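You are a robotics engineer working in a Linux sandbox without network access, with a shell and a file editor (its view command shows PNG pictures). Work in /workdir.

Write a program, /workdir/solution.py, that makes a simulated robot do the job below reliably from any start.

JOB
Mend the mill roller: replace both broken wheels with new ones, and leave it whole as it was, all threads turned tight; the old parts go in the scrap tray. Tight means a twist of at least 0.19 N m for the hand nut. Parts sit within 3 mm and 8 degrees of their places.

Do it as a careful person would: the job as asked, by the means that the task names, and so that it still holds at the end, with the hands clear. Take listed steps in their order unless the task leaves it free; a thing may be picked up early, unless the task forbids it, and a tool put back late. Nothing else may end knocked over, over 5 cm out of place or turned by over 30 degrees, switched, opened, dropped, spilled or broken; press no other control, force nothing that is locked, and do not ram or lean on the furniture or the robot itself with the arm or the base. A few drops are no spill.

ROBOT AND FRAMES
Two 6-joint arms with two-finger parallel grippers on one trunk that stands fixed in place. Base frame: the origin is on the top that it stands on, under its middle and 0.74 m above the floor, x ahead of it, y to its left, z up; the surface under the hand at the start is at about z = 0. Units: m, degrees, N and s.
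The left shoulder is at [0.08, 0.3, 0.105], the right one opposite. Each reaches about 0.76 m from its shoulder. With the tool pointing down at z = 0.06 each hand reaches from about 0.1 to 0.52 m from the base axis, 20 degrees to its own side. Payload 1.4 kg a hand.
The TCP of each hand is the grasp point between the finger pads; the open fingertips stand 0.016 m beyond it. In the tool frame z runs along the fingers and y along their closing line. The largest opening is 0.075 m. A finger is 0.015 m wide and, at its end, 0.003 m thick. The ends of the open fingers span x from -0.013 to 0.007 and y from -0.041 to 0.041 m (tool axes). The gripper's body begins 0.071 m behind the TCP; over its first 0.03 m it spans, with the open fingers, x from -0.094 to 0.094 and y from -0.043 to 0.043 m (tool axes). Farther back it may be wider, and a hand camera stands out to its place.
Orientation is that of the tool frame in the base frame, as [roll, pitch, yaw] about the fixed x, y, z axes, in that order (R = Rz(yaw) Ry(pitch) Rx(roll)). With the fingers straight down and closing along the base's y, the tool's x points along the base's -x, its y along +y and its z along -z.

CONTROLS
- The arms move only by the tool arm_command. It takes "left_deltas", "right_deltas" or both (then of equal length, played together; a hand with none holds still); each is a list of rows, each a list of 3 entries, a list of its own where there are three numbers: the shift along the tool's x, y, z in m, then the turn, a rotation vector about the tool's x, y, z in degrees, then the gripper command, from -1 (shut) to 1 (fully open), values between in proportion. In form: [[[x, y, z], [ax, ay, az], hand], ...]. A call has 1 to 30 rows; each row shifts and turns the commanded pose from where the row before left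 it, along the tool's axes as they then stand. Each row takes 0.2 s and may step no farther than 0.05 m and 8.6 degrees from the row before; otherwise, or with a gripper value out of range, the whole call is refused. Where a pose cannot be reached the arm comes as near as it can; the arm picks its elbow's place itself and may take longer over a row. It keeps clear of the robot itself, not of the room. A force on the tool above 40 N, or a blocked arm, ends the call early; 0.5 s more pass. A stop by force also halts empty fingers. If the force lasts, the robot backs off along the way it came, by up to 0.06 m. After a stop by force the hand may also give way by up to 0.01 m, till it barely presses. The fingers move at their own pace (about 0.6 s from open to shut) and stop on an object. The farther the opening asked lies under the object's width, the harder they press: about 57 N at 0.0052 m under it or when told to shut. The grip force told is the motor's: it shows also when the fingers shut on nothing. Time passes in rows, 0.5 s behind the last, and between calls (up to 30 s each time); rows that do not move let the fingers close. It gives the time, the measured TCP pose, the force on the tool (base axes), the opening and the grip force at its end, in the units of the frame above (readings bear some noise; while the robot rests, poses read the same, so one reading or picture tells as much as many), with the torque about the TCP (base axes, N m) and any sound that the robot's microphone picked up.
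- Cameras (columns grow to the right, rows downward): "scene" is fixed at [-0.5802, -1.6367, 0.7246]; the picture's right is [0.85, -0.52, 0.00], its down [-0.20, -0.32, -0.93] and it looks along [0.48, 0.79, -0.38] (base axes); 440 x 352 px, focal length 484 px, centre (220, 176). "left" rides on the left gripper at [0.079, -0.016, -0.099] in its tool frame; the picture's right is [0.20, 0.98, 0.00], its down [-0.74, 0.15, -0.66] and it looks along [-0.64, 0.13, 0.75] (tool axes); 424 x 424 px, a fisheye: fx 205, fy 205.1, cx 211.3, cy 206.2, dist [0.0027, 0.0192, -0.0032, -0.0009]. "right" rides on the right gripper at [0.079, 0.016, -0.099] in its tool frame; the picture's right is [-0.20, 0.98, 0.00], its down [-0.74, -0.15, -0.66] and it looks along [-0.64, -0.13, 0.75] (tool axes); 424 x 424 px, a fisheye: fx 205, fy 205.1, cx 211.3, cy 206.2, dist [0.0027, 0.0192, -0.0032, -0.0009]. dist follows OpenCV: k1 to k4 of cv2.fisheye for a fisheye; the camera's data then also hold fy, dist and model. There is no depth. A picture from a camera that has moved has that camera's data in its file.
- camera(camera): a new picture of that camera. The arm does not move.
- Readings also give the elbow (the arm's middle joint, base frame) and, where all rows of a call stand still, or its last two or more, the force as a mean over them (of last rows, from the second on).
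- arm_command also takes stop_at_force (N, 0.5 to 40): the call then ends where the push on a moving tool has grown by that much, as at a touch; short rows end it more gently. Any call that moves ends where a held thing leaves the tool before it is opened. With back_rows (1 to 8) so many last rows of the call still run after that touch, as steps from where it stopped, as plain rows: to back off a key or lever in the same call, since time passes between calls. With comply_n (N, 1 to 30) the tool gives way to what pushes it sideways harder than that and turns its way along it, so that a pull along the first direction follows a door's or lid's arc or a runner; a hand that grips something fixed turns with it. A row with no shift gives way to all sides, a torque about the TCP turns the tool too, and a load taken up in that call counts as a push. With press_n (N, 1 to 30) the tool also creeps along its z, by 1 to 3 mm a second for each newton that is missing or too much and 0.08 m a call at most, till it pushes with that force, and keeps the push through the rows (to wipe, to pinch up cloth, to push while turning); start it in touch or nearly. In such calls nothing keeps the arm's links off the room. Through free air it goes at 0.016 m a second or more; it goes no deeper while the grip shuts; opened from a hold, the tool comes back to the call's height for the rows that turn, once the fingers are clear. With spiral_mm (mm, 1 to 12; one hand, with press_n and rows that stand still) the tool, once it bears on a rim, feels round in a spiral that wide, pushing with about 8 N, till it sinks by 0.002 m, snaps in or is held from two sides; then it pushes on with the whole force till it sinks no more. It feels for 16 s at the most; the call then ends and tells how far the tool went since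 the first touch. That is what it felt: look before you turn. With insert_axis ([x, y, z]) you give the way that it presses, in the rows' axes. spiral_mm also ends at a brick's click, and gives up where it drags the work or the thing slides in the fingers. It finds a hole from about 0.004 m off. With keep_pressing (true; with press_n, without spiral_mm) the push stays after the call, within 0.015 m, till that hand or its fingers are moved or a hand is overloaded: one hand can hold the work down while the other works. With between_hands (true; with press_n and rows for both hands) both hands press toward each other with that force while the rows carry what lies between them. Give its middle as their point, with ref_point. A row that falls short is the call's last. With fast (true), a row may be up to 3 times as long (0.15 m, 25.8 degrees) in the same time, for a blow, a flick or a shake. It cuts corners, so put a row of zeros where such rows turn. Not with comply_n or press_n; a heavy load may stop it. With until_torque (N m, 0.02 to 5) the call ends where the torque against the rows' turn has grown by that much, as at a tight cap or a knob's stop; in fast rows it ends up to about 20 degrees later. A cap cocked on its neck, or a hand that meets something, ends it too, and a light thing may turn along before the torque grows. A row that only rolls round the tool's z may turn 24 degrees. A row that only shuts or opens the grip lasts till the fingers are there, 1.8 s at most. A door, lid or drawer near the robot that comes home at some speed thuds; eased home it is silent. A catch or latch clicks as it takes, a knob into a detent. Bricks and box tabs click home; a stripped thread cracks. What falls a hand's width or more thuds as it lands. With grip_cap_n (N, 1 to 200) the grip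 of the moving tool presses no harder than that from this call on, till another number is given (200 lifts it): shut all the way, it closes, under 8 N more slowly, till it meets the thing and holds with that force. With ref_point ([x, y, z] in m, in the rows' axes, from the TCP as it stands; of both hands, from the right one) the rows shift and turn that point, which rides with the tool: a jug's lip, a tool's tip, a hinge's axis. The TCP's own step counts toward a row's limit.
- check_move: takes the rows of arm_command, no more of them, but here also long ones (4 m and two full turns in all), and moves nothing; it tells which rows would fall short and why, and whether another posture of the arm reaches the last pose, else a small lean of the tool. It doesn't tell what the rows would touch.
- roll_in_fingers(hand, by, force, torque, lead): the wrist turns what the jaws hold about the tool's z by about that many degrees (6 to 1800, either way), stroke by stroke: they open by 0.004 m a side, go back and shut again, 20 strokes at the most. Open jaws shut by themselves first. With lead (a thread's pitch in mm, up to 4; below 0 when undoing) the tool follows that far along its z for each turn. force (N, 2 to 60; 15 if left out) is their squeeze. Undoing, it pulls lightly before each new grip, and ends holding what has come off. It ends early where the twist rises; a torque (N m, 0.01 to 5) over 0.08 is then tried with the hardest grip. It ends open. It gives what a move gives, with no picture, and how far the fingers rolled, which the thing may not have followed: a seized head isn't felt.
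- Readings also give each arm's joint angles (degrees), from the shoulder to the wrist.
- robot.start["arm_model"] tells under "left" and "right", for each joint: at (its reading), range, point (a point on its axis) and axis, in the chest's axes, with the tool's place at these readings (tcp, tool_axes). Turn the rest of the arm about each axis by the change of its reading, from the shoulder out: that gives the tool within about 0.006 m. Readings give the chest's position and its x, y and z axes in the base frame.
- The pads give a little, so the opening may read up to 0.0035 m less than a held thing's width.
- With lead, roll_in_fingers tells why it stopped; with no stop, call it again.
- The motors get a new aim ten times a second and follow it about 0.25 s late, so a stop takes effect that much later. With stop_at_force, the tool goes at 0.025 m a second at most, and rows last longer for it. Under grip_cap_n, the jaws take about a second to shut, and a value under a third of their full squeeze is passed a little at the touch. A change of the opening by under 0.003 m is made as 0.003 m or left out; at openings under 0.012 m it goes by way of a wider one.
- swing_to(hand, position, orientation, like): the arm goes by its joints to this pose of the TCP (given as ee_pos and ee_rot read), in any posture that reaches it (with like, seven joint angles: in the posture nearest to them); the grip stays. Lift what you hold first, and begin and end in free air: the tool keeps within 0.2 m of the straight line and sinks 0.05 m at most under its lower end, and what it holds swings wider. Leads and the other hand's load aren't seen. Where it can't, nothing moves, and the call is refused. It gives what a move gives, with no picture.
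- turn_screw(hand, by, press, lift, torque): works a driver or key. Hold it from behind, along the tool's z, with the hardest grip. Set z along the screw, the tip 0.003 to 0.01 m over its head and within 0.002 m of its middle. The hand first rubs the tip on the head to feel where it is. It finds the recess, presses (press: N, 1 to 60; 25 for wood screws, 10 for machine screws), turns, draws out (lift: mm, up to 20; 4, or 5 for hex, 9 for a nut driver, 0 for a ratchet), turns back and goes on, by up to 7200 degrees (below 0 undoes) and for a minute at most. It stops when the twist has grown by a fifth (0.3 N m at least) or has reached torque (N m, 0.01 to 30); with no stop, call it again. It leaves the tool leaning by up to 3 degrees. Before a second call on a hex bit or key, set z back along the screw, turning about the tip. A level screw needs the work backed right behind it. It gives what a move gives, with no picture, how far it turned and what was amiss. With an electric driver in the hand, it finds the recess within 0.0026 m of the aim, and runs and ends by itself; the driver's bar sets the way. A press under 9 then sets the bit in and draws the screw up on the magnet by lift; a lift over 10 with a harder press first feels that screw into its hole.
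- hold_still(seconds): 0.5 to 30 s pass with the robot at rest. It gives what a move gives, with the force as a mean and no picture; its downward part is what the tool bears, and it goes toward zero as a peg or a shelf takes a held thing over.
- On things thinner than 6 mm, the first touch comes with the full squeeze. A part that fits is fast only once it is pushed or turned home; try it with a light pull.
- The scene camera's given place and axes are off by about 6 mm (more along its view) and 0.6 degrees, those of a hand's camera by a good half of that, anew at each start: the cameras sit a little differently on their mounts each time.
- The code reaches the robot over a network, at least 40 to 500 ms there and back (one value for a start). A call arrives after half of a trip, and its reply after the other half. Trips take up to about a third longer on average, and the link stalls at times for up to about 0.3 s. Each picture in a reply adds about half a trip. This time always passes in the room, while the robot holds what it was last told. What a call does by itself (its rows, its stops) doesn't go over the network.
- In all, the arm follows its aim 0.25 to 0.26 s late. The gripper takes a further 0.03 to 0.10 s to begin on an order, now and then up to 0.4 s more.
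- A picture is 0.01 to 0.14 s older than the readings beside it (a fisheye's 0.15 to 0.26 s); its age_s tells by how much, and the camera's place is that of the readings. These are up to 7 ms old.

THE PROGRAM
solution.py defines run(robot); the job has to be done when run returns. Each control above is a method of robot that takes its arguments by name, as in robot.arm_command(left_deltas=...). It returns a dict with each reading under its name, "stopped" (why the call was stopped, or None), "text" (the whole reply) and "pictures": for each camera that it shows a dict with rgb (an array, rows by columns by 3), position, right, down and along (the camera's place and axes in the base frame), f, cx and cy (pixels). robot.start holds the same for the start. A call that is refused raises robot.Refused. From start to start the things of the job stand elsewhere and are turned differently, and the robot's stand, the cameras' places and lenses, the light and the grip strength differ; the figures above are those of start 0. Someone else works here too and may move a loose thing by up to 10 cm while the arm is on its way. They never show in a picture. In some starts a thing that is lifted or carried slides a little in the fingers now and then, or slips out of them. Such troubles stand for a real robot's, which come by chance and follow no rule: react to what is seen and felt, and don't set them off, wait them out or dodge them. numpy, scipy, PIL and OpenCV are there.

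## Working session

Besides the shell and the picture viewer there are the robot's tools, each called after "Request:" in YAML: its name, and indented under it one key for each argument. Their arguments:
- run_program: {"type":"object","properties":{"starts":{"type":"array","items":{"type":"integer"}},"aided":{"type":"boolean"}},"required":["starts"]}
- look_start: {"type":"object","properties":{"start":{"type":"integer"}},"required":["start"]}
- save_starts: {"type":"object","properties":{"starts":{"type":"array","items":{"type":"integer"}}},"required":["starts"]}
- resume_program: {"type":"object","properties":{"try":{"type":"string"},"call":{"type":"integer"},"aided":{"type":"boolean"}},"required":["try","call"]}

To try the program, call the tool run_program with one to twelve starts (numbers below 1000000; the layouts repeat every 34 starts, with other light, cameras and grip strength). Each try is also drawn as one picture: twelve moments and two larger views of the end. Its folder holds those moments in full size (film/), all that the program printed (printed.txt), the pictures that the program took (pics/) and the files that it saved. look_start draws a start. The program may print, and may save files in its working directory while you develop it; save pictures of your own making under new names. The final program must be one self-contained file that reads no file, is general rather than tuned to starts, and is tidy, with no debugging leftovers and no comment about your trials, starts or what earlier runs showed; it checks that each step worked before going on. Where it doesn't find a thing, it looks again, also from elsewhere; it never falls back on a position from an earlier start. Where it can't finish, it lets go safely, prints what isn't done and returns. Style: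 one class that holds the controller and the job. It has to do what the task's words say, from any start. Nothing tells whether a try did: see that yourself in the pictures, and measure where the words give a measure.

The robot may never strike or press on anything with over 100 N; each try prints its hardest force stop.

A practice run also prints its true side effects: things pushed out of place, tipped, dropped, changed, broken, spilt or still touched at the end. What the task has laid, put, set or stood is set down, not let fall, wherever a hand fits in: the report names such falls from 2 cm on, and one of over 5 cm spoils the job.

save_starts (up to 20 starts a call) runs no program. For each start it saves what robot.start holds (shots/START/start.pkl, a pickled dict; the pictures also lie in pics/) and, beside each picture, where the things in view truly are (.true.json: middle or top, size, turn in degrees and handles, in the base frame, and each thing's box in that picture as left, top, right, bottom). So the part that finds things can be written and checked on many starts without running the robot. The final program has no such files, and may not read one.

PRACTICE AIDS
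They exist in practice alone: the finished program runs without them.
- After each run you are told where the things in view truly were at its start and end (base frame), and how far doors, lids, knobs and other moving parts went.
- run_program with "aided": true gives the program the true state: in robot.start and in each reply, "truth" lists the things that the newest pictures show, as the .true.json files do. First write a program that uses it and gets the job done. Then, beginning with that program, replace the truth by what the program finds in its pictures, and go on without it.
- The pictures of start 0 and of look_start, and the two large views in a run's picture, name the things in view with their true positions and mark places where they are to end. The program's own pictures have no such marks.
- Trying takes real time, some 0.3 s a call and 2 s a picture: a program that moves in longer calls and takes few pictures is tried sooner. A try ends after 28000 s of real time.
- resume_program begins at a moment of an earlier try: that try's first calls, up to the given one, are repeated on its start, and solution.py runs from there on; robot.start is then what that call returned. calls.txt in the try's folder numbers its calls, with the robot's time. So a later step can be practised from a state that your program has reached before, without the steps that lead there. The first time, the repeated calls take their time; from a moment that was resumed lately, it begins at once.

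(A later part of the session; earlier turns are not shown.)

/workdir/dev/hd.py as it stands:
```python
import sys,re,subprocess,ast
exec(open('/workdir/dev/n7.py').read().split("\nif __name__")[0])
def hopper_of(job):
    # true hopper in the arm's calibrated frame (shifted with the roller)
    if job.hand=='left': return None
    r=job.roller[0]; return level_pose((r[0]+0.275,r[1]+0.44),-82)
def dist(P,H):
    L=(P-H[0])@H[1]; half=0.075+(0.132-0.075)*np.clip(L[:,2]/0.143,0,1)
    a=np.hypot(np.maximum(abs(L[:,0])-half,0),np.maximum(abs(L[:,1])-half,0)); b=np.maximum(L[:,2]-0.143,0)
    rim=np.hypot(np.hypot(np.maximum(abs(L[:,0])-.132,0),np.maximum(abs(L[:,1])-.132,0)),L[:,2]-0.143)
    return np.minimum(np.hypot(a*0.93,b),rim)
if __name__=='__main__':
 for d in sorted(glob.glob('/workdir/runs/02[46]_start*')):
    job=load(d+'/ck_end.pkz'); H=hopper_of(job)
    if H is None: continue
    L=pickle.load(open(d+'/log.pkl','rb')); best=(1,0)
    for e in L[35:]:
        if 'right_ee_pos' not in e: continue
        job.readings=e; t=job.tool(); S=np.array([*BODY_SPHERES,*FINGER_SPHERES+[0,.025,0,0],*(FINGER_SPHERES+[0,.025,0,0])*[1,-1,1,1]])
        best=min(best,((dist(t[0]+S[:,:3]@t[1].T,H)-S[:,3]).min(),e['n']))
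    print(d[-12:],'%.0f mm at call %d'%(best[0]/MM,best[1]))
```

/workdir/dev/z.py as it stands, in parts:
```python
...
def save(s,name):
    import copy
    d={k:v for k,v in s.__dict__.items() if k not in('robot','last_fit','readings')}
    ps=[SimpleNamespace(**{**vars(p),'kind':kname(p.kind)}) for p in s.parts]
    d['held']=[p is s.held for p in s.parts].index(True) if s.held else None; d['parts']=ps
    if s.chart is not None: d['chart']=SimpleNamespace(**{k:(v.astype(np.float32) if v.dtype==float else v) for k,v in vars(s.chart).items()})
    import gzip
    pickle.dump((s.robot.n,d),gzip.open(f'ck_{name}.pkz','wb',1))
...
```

```bash
cd /workdir && cat src/c_models.py src/cc_colours.py
```

```text
# ---------------------------------------------------------------- outlines of the things

BRIGHTER = np.array([0.65, 0.6, 0.3])
LESS_GREEN = np.array([1.0, -0.7, 0.0])
LESS_BLUE = np.array([0.6, 0.2, -0.8])
LESS_PALE = np.array([0.1, -0.2, -0.95])
LESS_YELLOW = np.array([-0.3, -0.45, 0.85])
ANY_CHANGE = np.zeros(3)

PLATE = (0.07, 0.055, 0.012)
FLANGE = (0.036, 0.016)
BORE = 0.0167
NUT_SEAT = 0.1485
ROLLER_TOP = 0.176
SHAFT_TOP = 0.148
STUD_TOP = 0.158
PITCH = 0.0015
# The radius and top of the shaft, and of the spacers and the wheels that stay on it.
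BARE_ROLLER = ((0.012, STUD_TOP), (0.016, 0.08), (0.029, 0.061))
TRAY = (0.08, 0.06, 0.03)
TRAY_FLOOR = 0.004
HOPPER = (0.132, 0.143)
WHEEL = SimpleNamespace(height=0.017, disc=0.0073, hub=0.0158,
                        tooth=[(21.0, -19.9), (26.8, -7.1), (28.7, -0.6), (28.8, 5.5), (21.0, 9.3)])
SPACER = SimpleNamespace(height=0.0094, radius=0.0147)
GEAR = SimpleNamespace(height=0.0147, disc=0.0091, tooth=[(25.6, -4.5), (28.1, -1.4), (28.2, 2.7), (25.7, 6.0)])
NUT = SimpleNamespace(mean_radius=0.0212, wave=0.00267, lobes=(0.0157, 0.0261),
                      middle=0.0203, stem=0.0117, insert=0.0072)


def ring(radius, count):
    angles = np.linspace(0, 2 * np.pi, count, endpoint=False)
    radial = np.stack([np.cos(angles), np.sin(angles), 0 * angles], 1)
    return radius * radial, np.cross(UP, radial)


def polyline(corners, counts, margin=0.1):
    """Points and tangents along the stretches between consecutive corners."""
    points, tangents = [], []
    for a, b, count in zip(corners[:-1], corners[1:], counts):
        shares = np.linspace(margin, 1 - margin, count) if count > 1 else np.full(count, 0.5)
        points.append(a + shares[:, None] * (b - a))
        tangents.append(np.tile((b - a) / np.linalg.norm(b - a), (count, 1)))
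    return np.concatenate(points), np.concatenate(tangents)


def rectangle(half_x, half_y, count, margin=0.1):
    corners = np.array([[1, -1, 0], [1, 1, 0], [-1, 1, 0], [-1, -1, 0], [1, -1, 0]]) * [half_x, half_y, 0]
    return polyline(corners, [count] * 4, margin)


def facing(eye, points, tangents):
    """Whether the wall under a counter-clockwise contour is turned toward the eye."""
    return ((eye - points) * np.cross(tangents, UP)).sum(1) > 0


def on_near_side(eye, points):
    return ((eye - points)[:, :2] * points[:, :2]).sum(1) > 0


def silhouette(eye, points, tangents, bottom, top):
    """The outline of an upright prism: its foot where it faces the eye, else its top."""
    return points + np.where(facing(eye, points, tangents), bottom, top)[:, None] * UP


def behind(eye, points, radius, bottom, top, centre=(0.0, 0.0)):
    """Whether an upright cylinder stands between the eye and each point."""
    start, way = points[:, :2] - centre, eye - points
    rise = np.where(np.abs(way[:, 2]) < 1e-6, 1e-6, way[:, 2])
    ends = np.sort(np.clip((np.array([[bottom], [top]]) - points[:, 2]) / rise, 0, 1), axis=0)
    nearest = np.clip(-(start * way[:, :2]).sum(1) / ((way[:, :2] ** 2).sum(1) + 1e-12), *ends)
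    return (ends[1] > ends[0]) & (np.linalg.norm(start + nearest[:, None] * way[:, :2], axis=1) < radius)


def finger_outline(eye):
    groups = []
    for side in (-1, 1):
        points, tangents = polyline((FINGER + [0, FULL_GAP / 2, 0]) * [1, side, 1], (16, 2, 1, 7, 12))
        groups.append(edges(points, -side * tangents, BRIGHTER, points[:, 2] > -0.032 - (points[:, 0] > 0)))
    return joined(*groups)


def stand_outline(eye, pile_top=ROLLER_TOP):
    """The base plate and the green flange on it."""
    points, tangents = rectangle(*PLATE[:2], 24, 0.04)
    points = silhouette(eye, points, tangents, 0, PLATE[2])
    plate = edges(points, tangents, BRIGHTER, ~behind(eye, points, 0.031, 0.02, pile_top), "plate")
    points, tangents = ring(FLANGE[0], 48)
    points = silhouette(eye, points, tangents, PLATE[2], FLANGE[1])
    return joined(plate, edges(points, tangents, LESS_GREEN, ~behind(eye, points, 0.031, 0.02, pile_top), "flange"))


def knob_contour():
    angles = np.linspace(0, 2 * np.pi, 80, endpoint=False)
    points = ring(1.0, 80)[0] * (NUT.mean_radius + NUT.wave * np.cos(5 * angles))[:, None]
    tangents = np.roll(points, -1, 0) - np.roll(points, 1, 0)
    return points, tangents / np.linalg.norm(tangents, axis=1, keepdims=True)


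def nut_outline(eye):
    """The five-lobed knob, with its foot at the origin and a lobe along x."""
    points, tangents = knob_contour()
    return edges(silhouette(eye, points, tangents, *NUT.lobes), tangents, LESS_BLUE,
                 facing(eye, points, tangents) == on_near_side(eye, points), "nut")


def prism_outline(eye, points, tangents, ends, hiders):
    """The outline of a blue prism seen from any side, where no cylinder (radius, bottom, top) overlaps it."""
    walls = facing(eye, points, tangents)
    lines = [(points + end * UP, tangents * np.sign(eye[2] - end), walls != (side * (eye[2] - end) > 0))
             for end, side in zip(ends, (-1, 1))]
    lines += [(points + height * UP, np.outer(2 * walls - 1, UP), walls != np.roll(walls, -1))
              for height in np.linspace(*ends, 7)[1:-1]]
    groups = []
    for spots, along, keep in lines:
        overlapped = np.any([behind(eye, 2 * spots - eye, *hider) for hider in hiders], 0)
        groups.append(edges(spots, along, LESS_BLUE, keep & ~overlapped))
    return joined(*groups)


def tilted_nut_outline(eye, tilt, height):
    """The nut tilted about y, with the middle of its knob at this height over the origin."""
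    axes = about_y(tilt) @ about_z(180)
    foot = height * UP - NUT.middle * axes[:, 2]
    eye = (eye - foot) @ axes
    # The knob's edge is rounded, so it looks the thinner the more its face is turned to the eye.
    steepness = abs(eye[2] - NUT.middle) / np.linalg.norm(eye - NUT.middle * UP)
    rim = NUT.middle + np.array([-0.003, 0.003]) * (1 + math.sqrt((1 - steepness) / (1 + steepness)))
    knob, tangents = knob_contour()
    insert, along = ring(NUT.insert, 16)
    outline = joined(prism_outline(eye, 1.04 * knob, tangents, rim, [(NUT.stem, 0, NUT.middle), (0.018, *rim)]),
                     prism_outline(eye, *ring(NUT.stem, 36), (0, rim[0]), [(NUT.mean_radius, *rim)]),
                     edges(insert, -along, -LESS_BLUE, eye[2] < -0.3 * np.linalg.norm(eye)))
    return edges(foot + outline.points @ axes.T, outline.tangents @ axes.T, outline.contrast)


def toothed(tooth, count, samples):
    """The contour of count teeth, each given by its corners as (radius in mm, angle)."""
    corners = [about_z(angle + 360 * k / count)[:, 0] * radius * MM for k in range(count) for radius, angle in tooth]
    return polyline(np.array(corners + corners[:1]), samples * count, 0.25)


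def bore_outline(height, contrast, samples=7):
    points, tangents = rectangle(BORE / 2, BORE / 2, samples, 0.15)
    return edges(points + height * UP, -tangents, contrast)


def wheel_outline(eye, contrast=LESS_PALE):
    """The top faces of a crusher wheel; its shiny sides take the colour of the table."""
    points, tangents = toothed(WHEEL.tooth, 8, [2, 2, 1, 3, 3])
    points = points + WHEEL.disc * UP
    teeth = edges(points, tangents, contrast, ~behind(eye, points, WHEEL.hub + MM, 0, WHEEL.height))
    return joined(teeth, bore_outline(WHEEL.height, contrast))


def close_wheel_outline(eye):
    points, tangents = toothed(WHEEL.tooth, 8, [2, 2, 1, 3, 3])
    hub, along = ring(WHEEL.hub, 36)
    return joined(wheel_outline(eye, ANY_CHANGE),
                  edges(points, tangents, ANY_CHANGE, on_near_side(eye, points) & facing(eye, points, tangents)),
                  edges(hub + WHEEL.height * UP, along, ANY_CHANGE, ~facing(eye, hub, along)))


def broken_wheel_outline(eye):
    """Some of its teeth are missing, but its bore looks the same whichever side is up."""
    return bore_outline(WHEEL.height, ANY_CHANGE, 10)


def spacer_outline(eye, contrast=LESS_YELLOW):
    points, tangents = ring(SPACER.radius, 48)
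    return joined(edges(silhouette(eye, points, tangents, 0, SPACER.height), tangents, contrast),
                  bore_outline(SPACER.height, contrast))


def gear_outline(eye, contrast=BRIGHTER):
    points, tangents = toothed(GEAR.tooth, 20, [1, 1, 1, 1])
    outer = facing(eye, points, tangents) == on_near_side(eye, points)
    return joined(edges(silhouette(eye, points, tangents, 0, GEAR.disc), tangents, contrast, outer),
                  bore_outline(GEAR.height, ANY_CHANGE))


# ---------------------------------------------------------------- colours and kinds of parts

def log_colours(view):
    """Per pixel the logarithms of red/green, blue/green and green."""
    rgb = cv2.GaussianBlur(view.rgb.astype(np.float32), (0, 0), 0.8) + 8
    return np.log(np.dstack([rgb[..., 0] / rgb[..., 1], rgb[..., 2] / rgb[..., 1], rgb[..., 1]]))


def wood_colour(views, error):
    """The colour of the table top, which fills most of what the camera sees steeply below it."""
    steep = [sight_lines(view, true_camera(view, error), all_pixels(view))[..., 2] < -0.7 for view in views]
    seen = np.concatenate([log_colours(view)[lens_mask(view) & mask] for view, mask in zip(views, steep)])
    colour = np.array([0.2, -0.37])
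    for tolerance in (0.35, 0.2, 0.1):
        near = np.linalg.norm(seen[:, :2] - colour, axis=1) < tolerance
        colour = np.median(seen[near, :2], axis=0) if near.any() else colour
    return colour


def tints(view, wood):
    """The picture's colours relative to the table top's, which only looks paler where it is overexposed."""
    tint = log_colours(view) - [*wood, 0]
    glare = (view.rgb[..., 1] > 245) & (view.rgb[..., 2] < 215)
    tint[glare, :2] = tint[glare, :2].clip((0, -math.inf), 0)
    table = lens_mask(view) & (np.abs(tint[..., :2]) < 0.06).all(-1)
    return tint - [0, 0, np.median(tint[table, 2]) if table.any() else 5.0]


def is_table(tint):
    red, blue, bright = np.moveaxis(tint, -1, 0)
    return (blue < 0.11) & (red - blue - 0.2 * np.maximum(bright, -0.3) < 0.19) & (red > -0.25)


def is_blue(tint):
    return tint[..., 1] - tint[..., 0] > 0.85


def is_red(tint):
    return tint[..., 0] > 0.4


def is_silver(tint):
    return (tint[..., 1] > 0.13) & (tint[..., 0] < 0.03) & (tint[..., 2] > -0.55) & ~is_blue(tint)


def is_yellow(tint):
    return (tint[..., 1] < -0.3) & (tint[..., 0] < 0.1)


def is_black(tint):
    return (tint[..., 2] < -0.6) & (tint[..., 1] > 0.1) & (tint[..., 0] < 0.05) & ~is_blue(tint)


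def is_rusty(tint):
    return (tint[..., 0] > 0.12) & (tint[..., 0] < 0.35) & (tint[..., 2] < -0.4) & (tint[..., 1] < 0.12)


def new_kind(name, colour, outline, close_outline, radius, height, width, grip, teeth, period=90, on_ledge=False,
             slack=0.004, room=0.015, tilt=0, middle=None):
    """outline: on the table; close_outline: before any background; width: where it is held, give or take slack;
    room: how much wider the fingers come down round it; grip: the fingertips' height above its foot;
    period: its symmetry; on_ledge: the fingertips rest on something there."""
    return SimpleNamespace(**locals(), opening=min(width + slack + room, FULL_GAP))


def resting_nut(tilt, middle, grip, period):
    """The nut as it comes to rest after a fall: tilted so far, with the middle of its knob at this height."""
    outline = partial(tilted_nut_outline, tilt=tilt, height=middle)
    return new_kind("hand nut", is_blue, outline, outline, 0.024, middle + 0.024, 0.0473, grip, 1, period,
                    on_ledge=grip == 0, tilt=tilt, middle=middle)


NEW_WHEEL = new_kind("new wheel", is_silver, wheel_outline, close_wheel_outline,
                     0.029, 0.017, 0.0305, WHEEL.disc, 8, on_ledge=True, room=0.007)
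OLD_WHEEL = new_kind("broken wheel", is_rusty, broken_wheel_outline, close_wheel_outline,
                     0.029, 0.017, 0.0305, WHEEL.disc, 8, on_ledge=True)
FALLEN_WHEEL = new_kind("broken wheel", is_rusty, broken_wheel_outline, close_wheel_outline,
                        0.029, 0.017, 0.049, 0.0, 1, on_ledge=True, slack=0.011)
RING = new_kind("spacer", is_yellow, spacer_outline, partial(spacer_outline, contrast=ANY_CHANGE),
                0.015, 0.0098, 0.0285, 0.003, 1)
DRIVE_GEAR = new_kind("gear", is_black, gear_outline, partial(gear_outline, contrast=ANY_CHANGE),
                      0.0285, 0.015, 0.0552, 0.0025, 20)
HAND_NUT = new_kind("hand nut", is_blue, nut_outline, nut_outline, 0.024, 0.0275, 0.0473, 0.003, 5, period=72)
NUT_ON_SIDE = resting_nut(90, 0.02, 0.016, 360)
RESTING_NUTS = (resting_nut(0, NUT.middle, 0.003, 72), resting_nut(65, 0.02, 0.016, 360), NUT_ON_SIDE,
                resting_nut(180, 0.007, 0.0, 72))
LEANS = range(-15, 45, 5)
# The parts that come off, from the top down, with the height of each one's seat.
PILE = ((HAND_NUT, NUT_SEAT), (DRIVE_GEAR, 0.133), (RING, 0.123), (OLD_WHEEL, 0.1065),
        (RING, 0.0965), (OLD_WHEEL, 0.08))


def alike_turns(kind):
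    """The turns at which a part's teeth look the same, but its square bore doesn't."""
    return np.arange(0, kind.period, 360 / kind.teeth)


def new_part(kind, seat):
    """pose: of its foot, if known; exact: whether that is more than a sighting; hold: its pose in the tool."""
    return SimpleNamespace(kind=kind, seat=seat, pose=None, exact=True, hold=None, last_place=None)


def nut_posture(view, wood, place):
    """The kind and the pose of the resting nut whose outline lies nearest to the edge of the blue at this place."""
    blue = is_blue(tints(view, wood))
    border = all_pixels(view)[blue & ~ndimage.binary_erosion(blue) & view.usable]
    options = [(math.inf, HAND_NUT, level_pose(place))]
    shifts = MM * grid(around(15, 1.5), around(15, 1.5), [0])
    for kind in RESTING_NUTS if len(border) else ():
        turns = around(kind.period / 2, 6)
        pose = search_pose(view, view.camera, kind.outline, level_pose(place), shifts, turns, view.usable)
        pose = fit_pose(view, view.camera, kind.outline, pose, (3, 3, 1, 1, 1, 3), view.usable).pose
        camera = compose(invert(pose), view.camera)
        uv = pixels(view, camera, kind.outline(camera[0]).points)
        gaps = np.linalg.norm(uv[:, None] - border, axis=-1).clip(0, 10)
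        options.append((gaps.min(0).mean() + gaps.min(1).mean(), kind if kind.tilt else HAND_NUT, levelled(pose)))
    return min(options, key=lambda option: option[0])[1:]


def ways_to_hold(kind, pose, direction):
    """The (cost, heading, lean) of each way to hold a part that lies in this direction from the arm.

    A fallen nut is taken leaning far, to be tipped by leaning the other way; else it can only be moved.
    """
    if kind.tilt:
        return [(cost, yaw_of(pose) + lobe + back, lean) for lobe in range(0, 360, kind.period)
                for cost, back, lean in ((0, 0, -35), (0, 180, 45), (60, 0, 5), (60, 180, 5))]
    step = 36 if kind is HAND_NUT else 6
    first = direction + wrap(yaw_of(pose) - direction, step)
    return [(((lean - 15) / 8) ** 2, heading, lean) for heading in first + around(108, step) for lean in LEANS]


def grasp(kind, pose, heading, lean):
    """The tool pose that holds a part resting at this pose; the nut's widest place isn't its middle."""
    axes, slant = attitude(heading, lean), math.sin(math.radians(lean))
    along_lobe = math.cos(math.radians(5 * (heading - yaw_of(pose))))
    ahead = 0.005 * along_lobe - 0.002 if kind is HAND_NUT else 0.0
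    if kind.tilt:
        ahead = 0.007 * (slant - along_lobe * math.cos(math.radians(kind.tilt)))
    tips = pose[0] + about_z(heading) @ [ahead, 0, kind.grip + FINGER[2, 0] * abs(slant)]
    return tips - TIP * axes[:, 2], axes


def tipped(kind, hold, lean):
    """The hold of a fallen nut as if it stood level when the hand leans the other way."""
    axes = attitude(0 if lean < 0 else 180, 10 - lean).T
    return hold[0] + kind.middle * hold[1][:, 2] - NUT.middle * axes[:, 2], axes
```

```bash
cd /workdir && python3 -c "
from PIL import Image
import glob
fs=sorted(glob.glob('runs/037_start493/pics/*_left.png'))[-9:]
print(fs)
W=Image.new('RGB',(424*3,424*3))
for i,f in enumerate(fs): W.paste(Image.open(f),(424*(i%3),424*(i//3)))
W.save('pics/m.png')
"
```

```text
['runs/037_start493/pics/424_left.png', 'runs/037_start493/pics/434_left.png', 'runs/037_start493/pics/436_left.png', 'runs/037_start493/pics/438_left.png', 'runs/037_start493/pics/440_left.png', 'runs/037_start493/pics/442_left.png', 'runs/037_start493/pics/444_left.png', 'runs/037_start493/pics/446_left.png', 'runs/037_start493/pics/449_left.png']
```

View /workdir/pics/m.png

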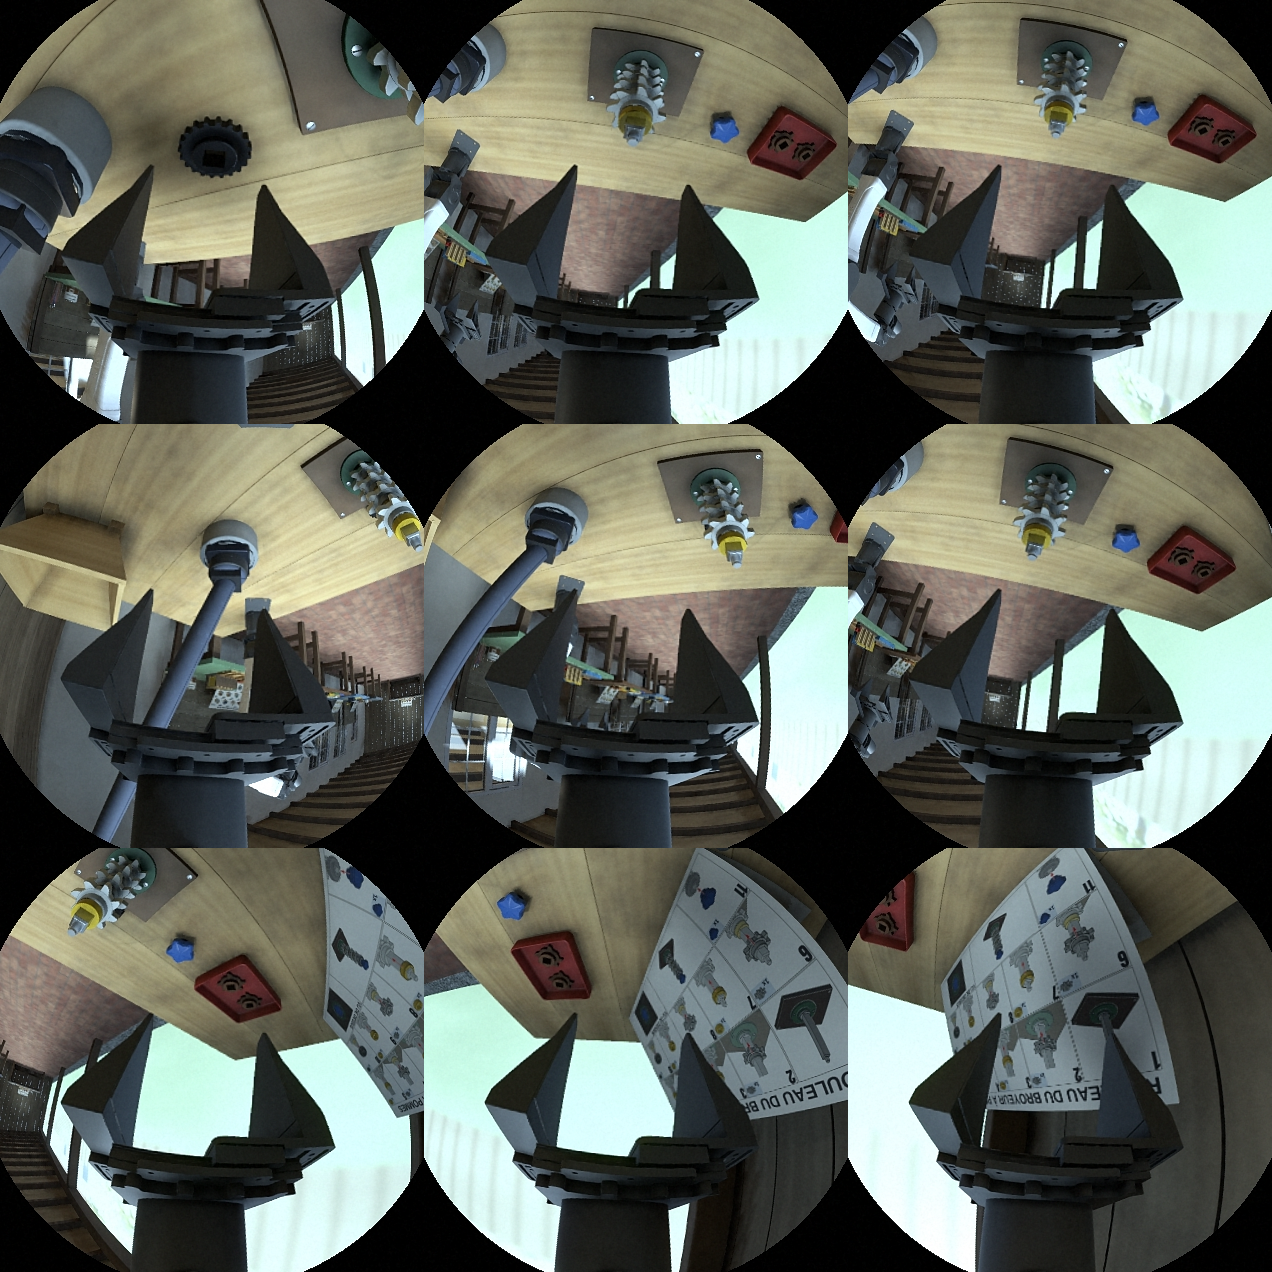

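```bash
cd /workdir && for f in runs/0*/trace.txt; do if grep -q SLIP $f; then echo "== $f $(grep -m1 calibrate $f | cut -c1-70)"; grep -A14 SLIP $f | grep "SLIP\| find \|on shaft\|take gap" | cut -c1-110; fi; done; cat dev/vw.py | head -40
```

```text
== runs/024_start10/trace.txt   30   38s calibrate True right (204.2 -149.1 0.0|90.3 t0.0) [ 0.   0.
 199  361s SLIP broken wheel (201.5 -147.0 168.8|90.6 t0.9)
 214  378s find broken wheel (185.0 -536.9 0.0|0.0 t0.0)
 220  387s find broken wheel (208.8 -534.2 0.0|0.0 t0.0)
 226  397s find broken wheel (201.4 -538.1 0.0|0.0 t0.0)
== runs/024_start16/trace.txt   30   44s calibrate True right (232.2 -197.5 0.0|90.7 t0.0) [-0.   0.
 281  545s SLIP new wheel (159.1 -53.8 44.8|-31.4 t0.5)
 284  550s find new wheel (164.7 -54.2 0.0|0.0 t0.0)
 292  562s find new wheel (199.5 -85.1 0.0|0.0 t0.0)
== runs/024_start18/trace.txt   30   40s calibrate True right (223.8 -199.7 0.0|90.4 t0.0) [ 0.  -0.
 216  390s SLIP gear (364.1 -156.7 78.3|111.7 t0.4)
 219  394s find gear (378.2 -161.9 0.0|0.0 t0.0)
 228  407s take gap 54.9 at (380.1 -164.0 -3.6|18.4 t0.0) hold [ 1.32 -0.   19.97]
 229  409s SLIP gear (379.0 -161.7 55.5|18.3 t0.1)
 232  413s find gear (374.7 -161.8 0.0|0.0 t0.0)
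 240  424s find gear (362.9 -223.9 0.0|0.0 t0.0)
 249  438s SLIP gear (365.0 -223.1 52.6|19.6 t0.3)
 252  442s find gear (362.5 -224.9 0.0|0.0 t0.0)
 262  456s take gap 55.3 at (362.9 -226.9 -2.6|20.7 t0.0) hold [ 1.54  0.   19.75]
 275  478s take gap 28.7 at (223.0 -199.6 123.0|90.4 t0.0) hold [ 1.23  0.   19.58]
 408  714s SLIP new wheel (267.0 -35.7 52.1|6.0 t0.1)
 411  718s find new wheel (259.9 -32.8 0.0|0.0 t0.0)
 422  734s take gap 30.6 at (262.4 -33.2 0.3|8.4 t0.0) hold [ 2.19 -0.   24.07]
== runs/024_start32/trace.txt   30   46s calibrate True right (220.9 -196.7 0.0|-89.4 t0.0) [-0.   0
 205  406s SLIP gear (221.5 -195.7 169.1|-89.1 t0.6)
 220  428s find gear (673.0 167.0 0.0|0.0 t0.0)
== runs/026_start109/trace.txt   30   47s calibrate True right (120.5 -202.6 0.0|89.5 t0.0) [-0.   0.
 302  477s SLIP hand nut (120.1 -199.1 185.4|-135.1 t10.2)
 305  481s on shaft hand nut (122.0 -202.4 154.1|75.5 t0.0)
 305  481s find hand nut (122.0 -202.4 154.1|75.5 t0.0)
 330  519s take gap 47.1 at (118.7 -204.3 162.1|-169.8 t1.4) hold [-6.03  0.   24.8 ]
 331  521s SLIP hand nut (111.6 -199.4 183.1|-170.4 t11.5)
 334  525s on shaft hand nut (120.7 -201.7 154.6|100.2 t0.0)
 334  525s find hand nut (120.7 -201.7 154.6|100.2 t0.0)
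== runs/026_start46/trace.txt   30   45s calibrate True right (233.2 -143.9 0.0|-89.3 t0.0) [-0.   0
 409  769s SLIP hand nut (133.7 -29.7 58.0|-68.2 t0.0)
 412  773s find hand nut (117.2 -95.1 0.0|0.0 t0.0)
== runs/031_start347/trace.txt   30   40s calibrate True right (120.6 -202.3 0.0|89.6 t0.0) [ 0.  -0.
 231  310s SLIP hand nut (121.7 -198.9 185.2|-98.4 t13.8)
 234  314s on shaft hand nut (120.2 -201.5 152.7|98.8 t0.0)
 234  314s find hand nut (120.2 -201.5 152.7|98.8 t0.0)
== runs/031_start360/trace.txt   30   37s calibrate True right (221.1 -201.9 0.0|90.0 t0.0) [ 0.  -0.
 394  657s SLIP gear (219.3 -199.2 168.0|89.9 t0.3)
 397  660s on shaft gear (219.8 -201.1 133.0|90.0 t0.0)
 397  660s find gear (219.8 -201.1 133.0|90.0 t0.0)
 407  673s take gap 47.3 at (200.7 -61.7 -1.4|-84.3 t0.0) hold [ 4.6  -0.   19.37]
== runs/031_start362/trace.txt   30   37s calibrate True right (228.7 -192.4 0.0|90.8 t0.0) [ 0.   0.
 246  408s SLIP broken wheel (218.7 -374.8 142.6|34.4 t3.6)
 249  412s find broken wheel (235.2 -388.9 0.0|0.0 t0.0)
 267  435s find broken wheel (181.2 -581.8 0.0|0.0 t0.0)
 274  450s find broken wheel (243.5 -573.9 0.0|0.0 t0.0)
== runs/033_start420/trace.txt   30   38s calibrate True right (235.6 -144.3 0.0|-89.6 t0.0) [-0.   0
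 399  653s SLIP gear (235.4 -142.1 153.0|-89.9 t0.5)
 402  656s on shaft gear (233.9 -144.2 133.0|-89.6 t0.0)
 402  656s find gear (233.9 -144.2 133.0|-89.6 t0.0)
 412  669s take gap 47.4 at (131.8 -30.8 0.2|3.8 t0.0) hold [ 5.38  0.   20.54]
== runs/033_start422/trace.txt   30   45s calibrate True left (193.1 162.6 0.0|45.7 t0.0) [-0.   0.8 
 210  389s SLIP gear (195.0 160.7 169.8|45.5 t0.1)
 213  392s on shaft gear (194.2 162.4 133.0|45.7 t0.0)
 213  392s find gear (194.2 162.4 133.0|45.7 t0.0)
 219  401s take gap 55.4 at (194.2 162.4 133.0|45.7 t0.0) hold [ 1.43 -0.   19.3 ]
 236  429s take gap 29.0 at (194.2 162.4 123.0|45.7 t0.0) hold [ 1.53  0.   20.25]
 409  730s SLIP gear (356.9 130.1 47.8|44.1 t0.4)
 412  734s find gear (347.0 134.3 0.0|0.0 t0.0)
 422  748s take gap 55.4 at (354.9 132.2 -0.9|44.4 t0.0) hold [ 1.27 -0.   19.73]
== runs/033_start440/trace.txt   30   42s calibrate True right (220.1 -196.0 0.0|-89.7 t0.0) [ 0.   0
 205  383s SLIP gear (221.1 -195.4 171.6|-89.6 t0.3)
 208  386s on shaft gear (220.0 -196.6 133.0|-89.7 t0.0)
 208  386s find gear (220.0 -196.6 133.0|-89.7 t0.0)
 215  396s take gap 55.0 at (220.0 -196.6 133.0|-89.7 t0.0) hold [ 0.85  0.   19.56]
 229  423s take gap 28.4 at (220.0 -196.6 123.0|-89.7 t0.0) hold [ 1.96  0.   20.14]
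== runs/037_start493/trace.txt   30   45s calibrate True left (192.9 159.9 0.0|44.9 t0.0) [-0.   0.9 
 382  687s SLIP gear (214.2 142.0 218.2|50.0 t7.1)
 385  690s on shaft gear None
 399  712s find gear (-39.8 568.6 0.0|0.0 t0.0)
exec(open('/workdir/dev/hd.py').read().split("\nif __name__")[0])
def view_at(d,job,n,gap=0.075):
    f=pic_files(d,job)[n]; p=json.load(open(f+'.json'))
    v=SimpleNamespace(hand=job.hand,q=joint_angles(job.hand,compose(camera_pose(p),invert(job.arm.mount))),mount=job.arm.mount,gap=gap,
      rgb=cv2.imread(f+'.png')[...,::-1].copy(),dist=np.array(p['dist']),centre=np.array([p['cx'],p['cy']]),focal=np.array([p['f'],p['fy']]),n=n)
    v.camera,v.usable=true_camera(v,job.arm.error),open_mask(v,job.arm.error); return v
import functools
@functools.cache
def _pf(d,hand):
    L=pickle.load(open(d+'/log.pkl','rb')); ns=[e['n'] for e in L[1:] if e['call'][0]=='camera' and e['call'][1]['camera']==hand]
    fs=sorted(glob.glob(f'{d}/pics/*_{hand}.png'),key=lambda f:int(f.split('/')[-1].split('_')[0]))[1:]
    return {n:f[:-4] for n,f in zip(ns,fs)}
def pic_files(d,job): return _pf(d,job.hand)
def pic_numbers(d,job): return list(pic_files(d,job))
def survey_views(d,job):
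    T=open(d+'/trace.txt').read().split('\n'); a=[int(l.split()[0]) for l in T if 'calibrate True' in l][0]; b=[int(l.split()[0]) for l in T if 'survey' in l][0]
    return [view_at(d,job,n) for n in pic_numbers(d,job) if a<n<=b]
def crop(v,P,half=80,scale=3,centre=None):
    uv=pixels(v,v.camera,P); c=(uv.mean(0) if centre is None else centre).astype(int); x0,y0=np.clip(c-half,0,424-2*half)
    im=cv2.resize(v.rgb[y0:y0+2*half,x0:x0+2*half],None,fx=scale,fy=scale,interpolation=cv2.INTER_CUBIC)
    for p in uv: cv2.circle(im,tuple(np.rint((p-[x0,y0]+.5)*scale-.5).astype(int).tolist()),1,(0,255,255),-1)
    return im
def sheet(ims,cols,path):
    ims=list(ims)+[0*ims[0]]*(-len(ims)%cols)
    cv2.imwrite(path,np.vstack([np.hstack(ims[i:i+cols]) for i in range(0,len(ims),cols)])[...,::-1])
```

```bash
cd /workdir && cat src/a_geometry.py src/b_edges.py
```

```text
"""Mend the mill roller: take it apart, scrap the two broken wheels, build it up with new ones.

The arms' readings are some millimetres and degrees off, so each arm is calibrated against what
its hand camera sees, and every grasp and insertion is aimed by fitting part outlines to pictures.
Lengths are in metres and angles in degrees; a pose is a pair (position, rotation matrix).
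"""
import heapq
import math
from functools import partial
from types import SimpleNamespace

import cv2
import numpy as np
from scipy import ndimage
from scipy.spatial.transform import Rotation

MM = 1e-3
UP = np.array([0.0, 0.0, 1.0])
STILL = (np.zeros(3), np.zeros(3))

# The robot.
HANDS = ("left", "right")
INWARD = {"left": -1, "right": 1}
FOOT = {"left": np.array([0.06, 0.3, 0.0]), "right": np.array([0.06, -0.3, 0.0])}
SHOULDER = np.array([0.02, 0.0, 0.105])
UPPER_ARM = np.array([0.0, 0.0, 0.264])
FOREARM = np.array([0.245, 0.0, 0.06])
WRIST = np.array([0.0, 0.0, -0.074])
HAND = np.array([-0.044, 0.0, -0.1663])
HAND_WEIGHT = np.array([-0.044, 0.0, -0.075])
JOINT_YIELD = np.array([1.5, 2.9, 5.0, 20.0])
POINT_DOWN = np.diag([-1.0, 1.0, -1.0])
JOINT_MIN = np.array([-148.0, -88.0, 2.0, -88.0, 2.0, -118.0])
JOINT_MAX = np.array([173.0, 118.0, 175.0, 88.0, 178.0, 118.0])
FULL_GAP = 0.075
TIP = 0.016
FINGER = MM * np.array([[-56.3, 3.0, -40.0], [-6.4, 0.1, 16.0], [6.3, 0.5, 16.0],
                        [6.1, 3.2, 16.0], [6.2, 7.9, -11.0], [6.0, 24.9, -51.4]])
# An arm's errors: six joint zeros, the foot's shift (mm) and tilt, the camera's shift (mm) and turn,
# and how much more than JOINT_YIELD the four loaded joints give.
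ERROR_SPREAD = np.r_[0.3, 1.5, 1.5, 2.5, 2.0, 3.0, 1, 1, 3, 1.0, 1.5, 4, 3, 5, [0.25] * 3, [0.25] * 4]


# ---------------------------------------------------------------- poses and arm kinematics

def turn(vector):
    return Rotation.from_rotvec(vector, degrees=True).as_matrix()


def turn_vector(rotation):
    return Rotation.from_matrix(rotation).as_rotvec(degrees=True)


def about_x(angle):
    c, s = math.cos(math.radians(angle)), math.sin(math.radians(angle))
    return np.array([[1, 0, 0], [0, c, -s], [0, s, c]])


def about_y(angle):
    c, s = math.cos(math.radians(angle)), math.sin(math.radians(angle))
    return np.array([[c, 0, s], [0, 1, 0], [-s, 0, c]])


def about_z(angle):
    c, s = math.cos(math.radians(angle)), math.sin(math.radians(angle))
    return np.array([[c, -s, 0], [s, c, 0], [0, 0, 1]])


def wrap(angle, period=360.0):
    return (angle + period / 2) % period - period / 2


def bearing(vector):
    return math.degrees(math.atan2(vector[1], vector[0]))


def compose(a, b):
    return a[0] + a[1] @ b[0], a[1] @ b[1]


def invert(a):
    return -a[1].T @ a[0], a[1].T


def shifted(pose, shift):
    return pose[0] + shift, pose[1]


def nudged(pose, x):
    """The pose moved by x[:3] (mm) and turned by x[3:], both along its own axes."""
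    return compose(pose, (MM * x[:3], turn(x[3:])))


def level_pose(point, yaw=0.0, height=0.0):
    return np.array([point[0], point[1], height]), about_z(yaw)


def yaw_of(pose):
    return bearing(pose[1][:, 0])


def levelled(pose, height=None):
    return level_pose(pose[0], yaw_of(pose), pose[0][2] if height is None else height)


def heading_of(tool):
    return bearing(tool[1][:, 1]) - 90


def attitude(heading, lean):
    """Fingers down, leaning toward the heading; they close level and across it."""
    return about_z(heading) @ about_y(-lean) @ POINT_DOWN


def arm_chain(hand, q):
    """Shoulder, elbow, wrist and the tool's pose for six joint angles."""
    side = INWARD[hand]
    frame = about_z(side * q[0])
    shoulder = FOOT[hand] + frame @ SHOULDER
    elbow = shoulder + frame @ about_y(q[1]) @ UPPER_ARM
    wrist = elbow + frame @ about_y(q[1] + q[2] - 90) @ FOREARM
    frame = frame @ about_y(q[1] + q[2] + q[3] - 180)
    palm = frame @ about_x(-side * (q[4] - 90)) @ about_z(-side * q[5])
    return shoulder, elbow, wrist, (wrist + frame @ WRIST + palm @ HAND, palm @ POINT_DOWN)


def joint_angles(hand, pose):
    """The elbow-up joint angles for a tool pose, or None beyond the arm's length."""
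    side = INWARD[hand]
    palm = pose[1] @ POINT_DOWN
    centre = pose[0] - palm @ HAND - FOOT[hand]
    swing = bearing(centre)
    pitch, sway, roll = Rotation.from_matrix(about_z(-swing) @ palm).as_euler("YXZ", degrees=True)
    x, _, z = about_z(-swing) @ centre - about_y(pitch) @ WRIST - SHOULDER
    upper, fore = UPPER_ARM[2], np.linalg.norm(FOREARM)
    cosine = (x * x + z * z - upper ** 2 - fore ** 2) / (2 * upper * fore)
    if abs(cosine) > 1:
        return None
    bend = math.acos(cosine)
    lift = math.degrees(math.atan2(x, z) - math.atan2(fore * math.sin(bend), upper + fore * cosine))
    elbow = math.degrees(bend + math.atan2(FOREARM[2], FOREARM[0]))
    return np.array([side * swing, lift, elbow, pitch + 180 - lift - elbow, 90 - side * sway, -side * roll])


def joint_margin(q):
    """Degrees left to the nearest joint limit."""
    return -math.inf if q is None else min((q - JOINT_MIN).min(), (JOINT_MAX - q).min())


def foot_error(hand, error):
    tilt = about_x(error[9]) @ about_y(error[10])
    return FOOT[hand] - tilt @ FOOT[hand] + MM * error[6:9], tilt


def joint_errors(hand, q, error):
    """True minus read joint angles: the zeros are off, and the joints yield to the arm's weight."""
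    shoulder, elbow, wrist, (tcp, axes) = arm_chain(hand, q)
    outward, sideways, _ = about_z(INWARD[hand] * q[0]).T
    palm = tcp + axes @ HAND_WEIGHT
    loads = np.array([(palm + 0.6 * wrist + elbow - 2.6 * shoulder) @ outward,
                      (palm + 0.6 * wrist - 1.6 * elbow) @ outward,
                      (palm - wrist) @ outward, (palm - wrist) @ sideways * INWARD[hand]])
    return error[:6] + np.r_[0, JOINT_YIELD * (1 + error[17:21]) * loads, 0]


def true_tool(hand, q, error):
    return compose(foot_error(hand, error), arm_chain(hand, q + joint_errors(hand, q, error))[3])


def motor_angles(hand, pose, error):
    """The joint readings at which the tool truly has this pose, or None."""
    q = joint_angles(hand, compose(invert(foot_error(hand, error)), pose))
    return None if q is None else q - joint_errors(hand, q - joint_errors(hand, q, error), error)


def azimuth(hand, point):
    return bearing(point - FOOT[hand])


def sweep(hand, start, goal, stride):
    """The poses after start on the way to goal; azimuth, reach and attitude change evenly."""
    first, last = azimuth(hand, start[0]), azimuth(hand, goal[0])
    a, b = swung(start, FOOT[hand], -first), swung(goal, FOOT[hand], -last)
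    spin = turn_vector(a[1].T @ b[1])
    arc = math.radians(last - first) * (max(a[0][0], b[0][0]) - FOOT[hand][0])
    length = math.hypot(np.linalg.norm(b[0] - a[0]), arc)
    angle = np.linalg.norm(a[1] @ spin + (last - first) * UP)
    count = max(1, math.ceil(max(length / stride, angle / 7.5)))
    return [swung((a[0] + share * (b[0] - a[0]), a[1] @ turn(share * spin)), FOOT[hand], first + share * (last - first))
            for share in np.arange(1, count + 1) / count]


def apart(a, b):
    """Distance and angle between two poses."""
    return np.linalg.norm(a[0] - b[0]), np.linalg.norm(turn_vector(a[1].T @ b[1]))


def swung(pose, centre, angle):
    """The pose turned about the vertical through centre."""
    return centre + about_z(angle) @ (pose[0] - centre), about_z(angle) @ pose[1]


# ---------------------------------------------------------------- pictures and edge fitting

def camera_pose(picture):
    axes = np.stack([picture["right"], picture["down"], picture["along"]], 1)
    return np.array(picture["position"]), Rotation.from_matrix(axes).as_matrix()


def true_mount(view, error):
    return nudged(view.mount, np.r_[view.mount[1].T @ error[11:14], error[14:17]])


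def true_camera(view, error):
    return compose(true_tool(view.hand, view.q, error), true_mount(view, error))


def project(view, points):
    """Pixels of points given in the camera's axes."""
    radius = np.hypot(points[..., 0], points[..., 1]) + 1e-12
    angle = np.minimum(np.arctan2(radius, points[..., 2]), 1.4)
    bent = angle * np.polyval([*view.dist[::-1], 1.0], angle * angle)
    return view.centre + view.focal * points[..., :2] * (bent / radius)[..., None]


def pixels(view, camera, points):
    return project(view, (points - camera[0]) @ camera[1])


def sight_lines(view, camera, uv):
    offset = (np.asarray(uv, float) - view.centre) / view.focal
    bent = np.linalg.norm(offset, axis=-1, keepdims=True) + 1e-12
    angle = bent
    for _ in range(8):
        angle = bent / np.polyval([*view.dist[::-1], 1.0], angle * angle)
    return np.concatenate([offset / bent * np.sin(angle), np.cos(angle)], -1) @ camera[1].T


def on_level(view, camera, uv, height):
    ray = sight_lines(view, camera, uv)
    return camera[0] + ray * ((height - camera[0][2]) / np.minimum(ray[..., 2:], -1e-6))


def all_pixels(view):
    return grid(np.arange(view.rgb.shape[0]), np.arange(view.rgb.shape[1]))[:, ::-1].reshape(*view.rgb.shape[:2], 2)


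def lens_mask(view):
    uv = all_pixels(view)
    size = np.array(view.rgb.shape[1::-1])
    return (np.linalg.norm(uv - size / 2, axis=-1) < 0.525 * size[0]) & ((uv > 3) & (uv < size - 4)).all(-1)


def open_mask(view, error):
    """The pixels that show the room and not the hand."""
    mount = true_mount(view, error)
    rays = sight_lines(view, mount, all_pixels(view)[::4, ::4])
    hand = np.kron(rays[..., 2] < -0.6 * rays[..., 0], np.ones((4, 4))).astype(np.uint8)
    corners = np.concatenate([FINGER, FINGER * [1, 0, 1], MM * np.array([[-75, 0, -60], [6, 27, -60]])])
    for side in (-1, 1):
        uv = pixels(view, mount, (corners + [0, view.gap / 2, 0]) * [1, side, 1])
        cv2.fillConvexPoly(hand, cv2.convexHull(np.rint(uv).astype(np.int32)), 1)
    return lens_mask(view) & (cv2.dilate(hand, np.ones((5, 5), np.uint8)) == 0)


def sample(image, uv):
    height, width = image.shape[:2]
    u, v = np.clip(uv[..., 0], 0, width - 1.001), np.clip(uv[..., 1], 0, height - 1.001)
    column, row = u.astype(int), v.astype(int)
    a, b = (u - column)[..., None], (v - row)[..., None]
    return ((image[row, column] * (1 - a) + image[row, column + 1] * a) * (1 - b)
            + (image[row + 1, column] * (1 - a) + image[row + 1, column + 1] * a) * b)


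def within(mask, uv):
    column, row = np.rint(uv[..., 0]).astype(int), np.rint(uv[..., 1]).astype(int)
    inside = (column >= 0) & (row >= 0) & (column < mask.shape[1]) & (row < mask.shape[0])
    return inside & mask[row * inside, column * inside]


def edges(points, tangents, contrast, keep=True, tag=""):
    """Edge samples. Outside is to the right of the tangent as the camera sees it; contrast is
    the colour change expected from inside to outside, or zeros for any change."""
    points = np.asarray(points, float)
    keep = np.broadcast_to(keep, len(points))
    return SimpleNamespace(points=points[keep], tangents=np.broadcast_to(tangents, points.shape)[keep],
                           contrast=np.broadcast_to(contrast, points.shape)[keep],
                           tags=np.full(keep.sum(), tag, object))


def joined(*groups):
    return SimpleNamespace(**{name: np.concatenate([getattr(group, name) for group in groups])
                              for name in ("points", "tangents", "contrast", "tags")})


def edge_pixels(view, camera, outline):
    """Where the edge samples lie in the picture, and their outward normals there."""
    uv = pixels(view, camera, outline.points)
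    along = pixels(view, camera, outline.points + 1e-4 * outline.tangents) - uv
    along /= np.linalg.norm(along, axis=1, keepdims=True) + 1e-12
    return uv, along[:, ::-1] * [-1, 1]


def edge_strengths(view, uv, normals, contrast, steps):
    """How strongly the colour changes as expected, at each step along each normal."""
    across = normals[:, ::-1] * [1, -1]
    spots = (uv[:, None, None] + steps[None, :, None, None] * normals[:, None, None]
             + np.array([-0.7, 0, 0.7])[None, None, :, None] * across[:, None, None])
    profile = sample(view.rgb, spots).mean(2)
    slope = 2 * ndimage.gaussian_filter1d(profile, 1.2, axis=1, order=1)
    signed = (slope * contrast[:, None]).sum(-1)
    strength = np.where(contrast.any(1)[:, None], signed, np.linalg.norm(slope, axis=-1))
    return strength / (profile.mean((1, 2))[:, None] + 20)


def match_edges(view, camera, outline, reach, usable):
    """Finds each edge sample in the picture, within reach pixels of where it is expected."""
    uv, normals = edge_pixels(view, camera, outline)
    shown = within(usable, uv)
    uv, normals = uv[shown], normals[shown]
    steps = np.arange(-reach - 2, reach + 2.01, 0.5)
    strength = edge_strengths(view, uv, normals, outline.contrast[shown], steps)
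    score = strength * np.exp(-0.5 * (steps / reach) ** 2)
    score[:, :4] = score[:, -4:] = -1
    rows, best = np.arange(len(uv)), score.argmax(1)
    before, peak, after = strength[rows, best - 1], strength[rows, best], strength[rows, best + 1]
    offset = 0.5 * (before - after) / np.minimum(before - 2 * peak + after, -1e-9)
    found = (np.abs(offset) <= 1) & (peak > 0.025)
    return SimpleNamespace(points=outline.points[shown], normals=normals, tags=outline.tags[shown],
                           uv=uv + (steps[best] + 0.5 * np.clip(offset, -1, 1))[:, None] * normals,
                           weights=found * np.clip(peak / 0.08, 0, 1))


def misfit(view, camera, match):
    return ((pixels(view, camera, match.points) - match.uv) * match.normals).sum(1)


def fit_edges(sights, x, spread, reaches, prior=None):
    """Adjusts x so that model outlines fall on the pictures' edges.

    A sight is (view, camera, outline, usable): camera(x) is the camera's pose in the model's
    frame, outline(eye) the edges seen from there, usable the pixels that may show them.
    """
    x, spread = np.array(x, float), np.asarray(spread, float)
    prior = x.copy() if prior is None else prior
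    for reach in reaches:
        matches = [match_edges(view, camera(x), outline(camera(x)[0]), reach, usable)
                   for view, camera, outline, usable in sights]
        trust = np.concatenate([match.weights for match in matches])

        def misfits(y):
            return np.concatenate([misfit(view, camera(y), match)
                                   for (view, camera, _, _), match in zip(sights, matches)])

        errors = misfits(x)
        slopes = np.stack([misfits(x + step) - errors for step in 0.01 * np.diag(spread)], 1) / 0.01
        step = np.zeros(len(x))
        for scale in (0.6 * reach, 0.4 * reach, 0.25 * reach, 0.2 * reach):
            weights = trust / (1 + ((errors + slopes @ step) / scale) ** 2) / 0.5 ** 2
            stiffness = slopes.T @ (weights[:, None] * slopes) + np.eye(len(x))
            step = -np.linalg.solve(stiffness, slopes.T @ (weights * errors) + (x - prior) / spread)
        x += step * spread
    errors = misfits(x)
    good = (np.abs(errors) < 0.7) & (trust > 0)
    tags = np.concatenate([match.tags for match in matches])
    return SimpleNamespace(x=x, good=int(good.sum()), share=good.sum() / max(len(good), 1),
                           shares={tag: good[tags == tag].mean() for tag in set(tags)},
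                           spread=spread * np.sqrt(np.diag(np.linalg.inv(stiffness))), matches=matches)


def fit_pose(view, camera, outline, pose, spread, usable, reaches=(3, 2, 2)):
    """Refines the pose of one thing in one picture."""
    fit = fit_edges([(view, lambda x: compose(invert(nudged(pose, x)), camera), outline, usable)],
                    np.zeros(6), spread, reaches)
    fit.pose = nudged(pose, fit.x)
    return fit


def search_pose(view, camera, outline, pose, shifts, turns, usable, blur=1.2):
    """Of all these turns about the thing's z and shifts, the pose whose outline fits best."""
    smooth = cv2.GaussianBlur(view.rgb.astype(np.float32), (0, 0), blur)
    level = smooth.mean(2, keepdims=True) + 20
    slopes = np.dstack([np.gradient(smooth, axis=1) / level, np.gradient(smooth, axis=0) / level])
    results = []
    for angle in turns:
        turned = pose[0], pose[1] @ about_z(angle)
        local = compose(invert(turned), camera)
        model = outline(local[0])
        normals = edge_pixels(view, local, model)[1]
        uv = pixels(view, local, model.points[None] + shifts[:, None])
        found = sample(slopes, uv)
        slope = found[..., :3] * normals[:, :1] + found[..., 3:] * normals[:, 1:]
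        strength = np.where(model.contrast.any(1), (slope * model.contrast).sum(-1), np.linalg.norm(slope, axis=-1))
        scores = (np.clip(strength / 0.15, -1, 1) * within(usable, uv)).mean(1)
        results.append((scores.max(), shifted(turned, turned[1] @ shifts[scores.argmax()])))
    return max(results, key=lambda result: result[0])[1]


def grid(*axes):
    return np.stack(np.meshgrid(*axes, indexing="ij"), -1).reshape(-1, len(axes))


def around(span, step):
    return step * np.arange(-round(span / step), round(span / step) + 1)
```

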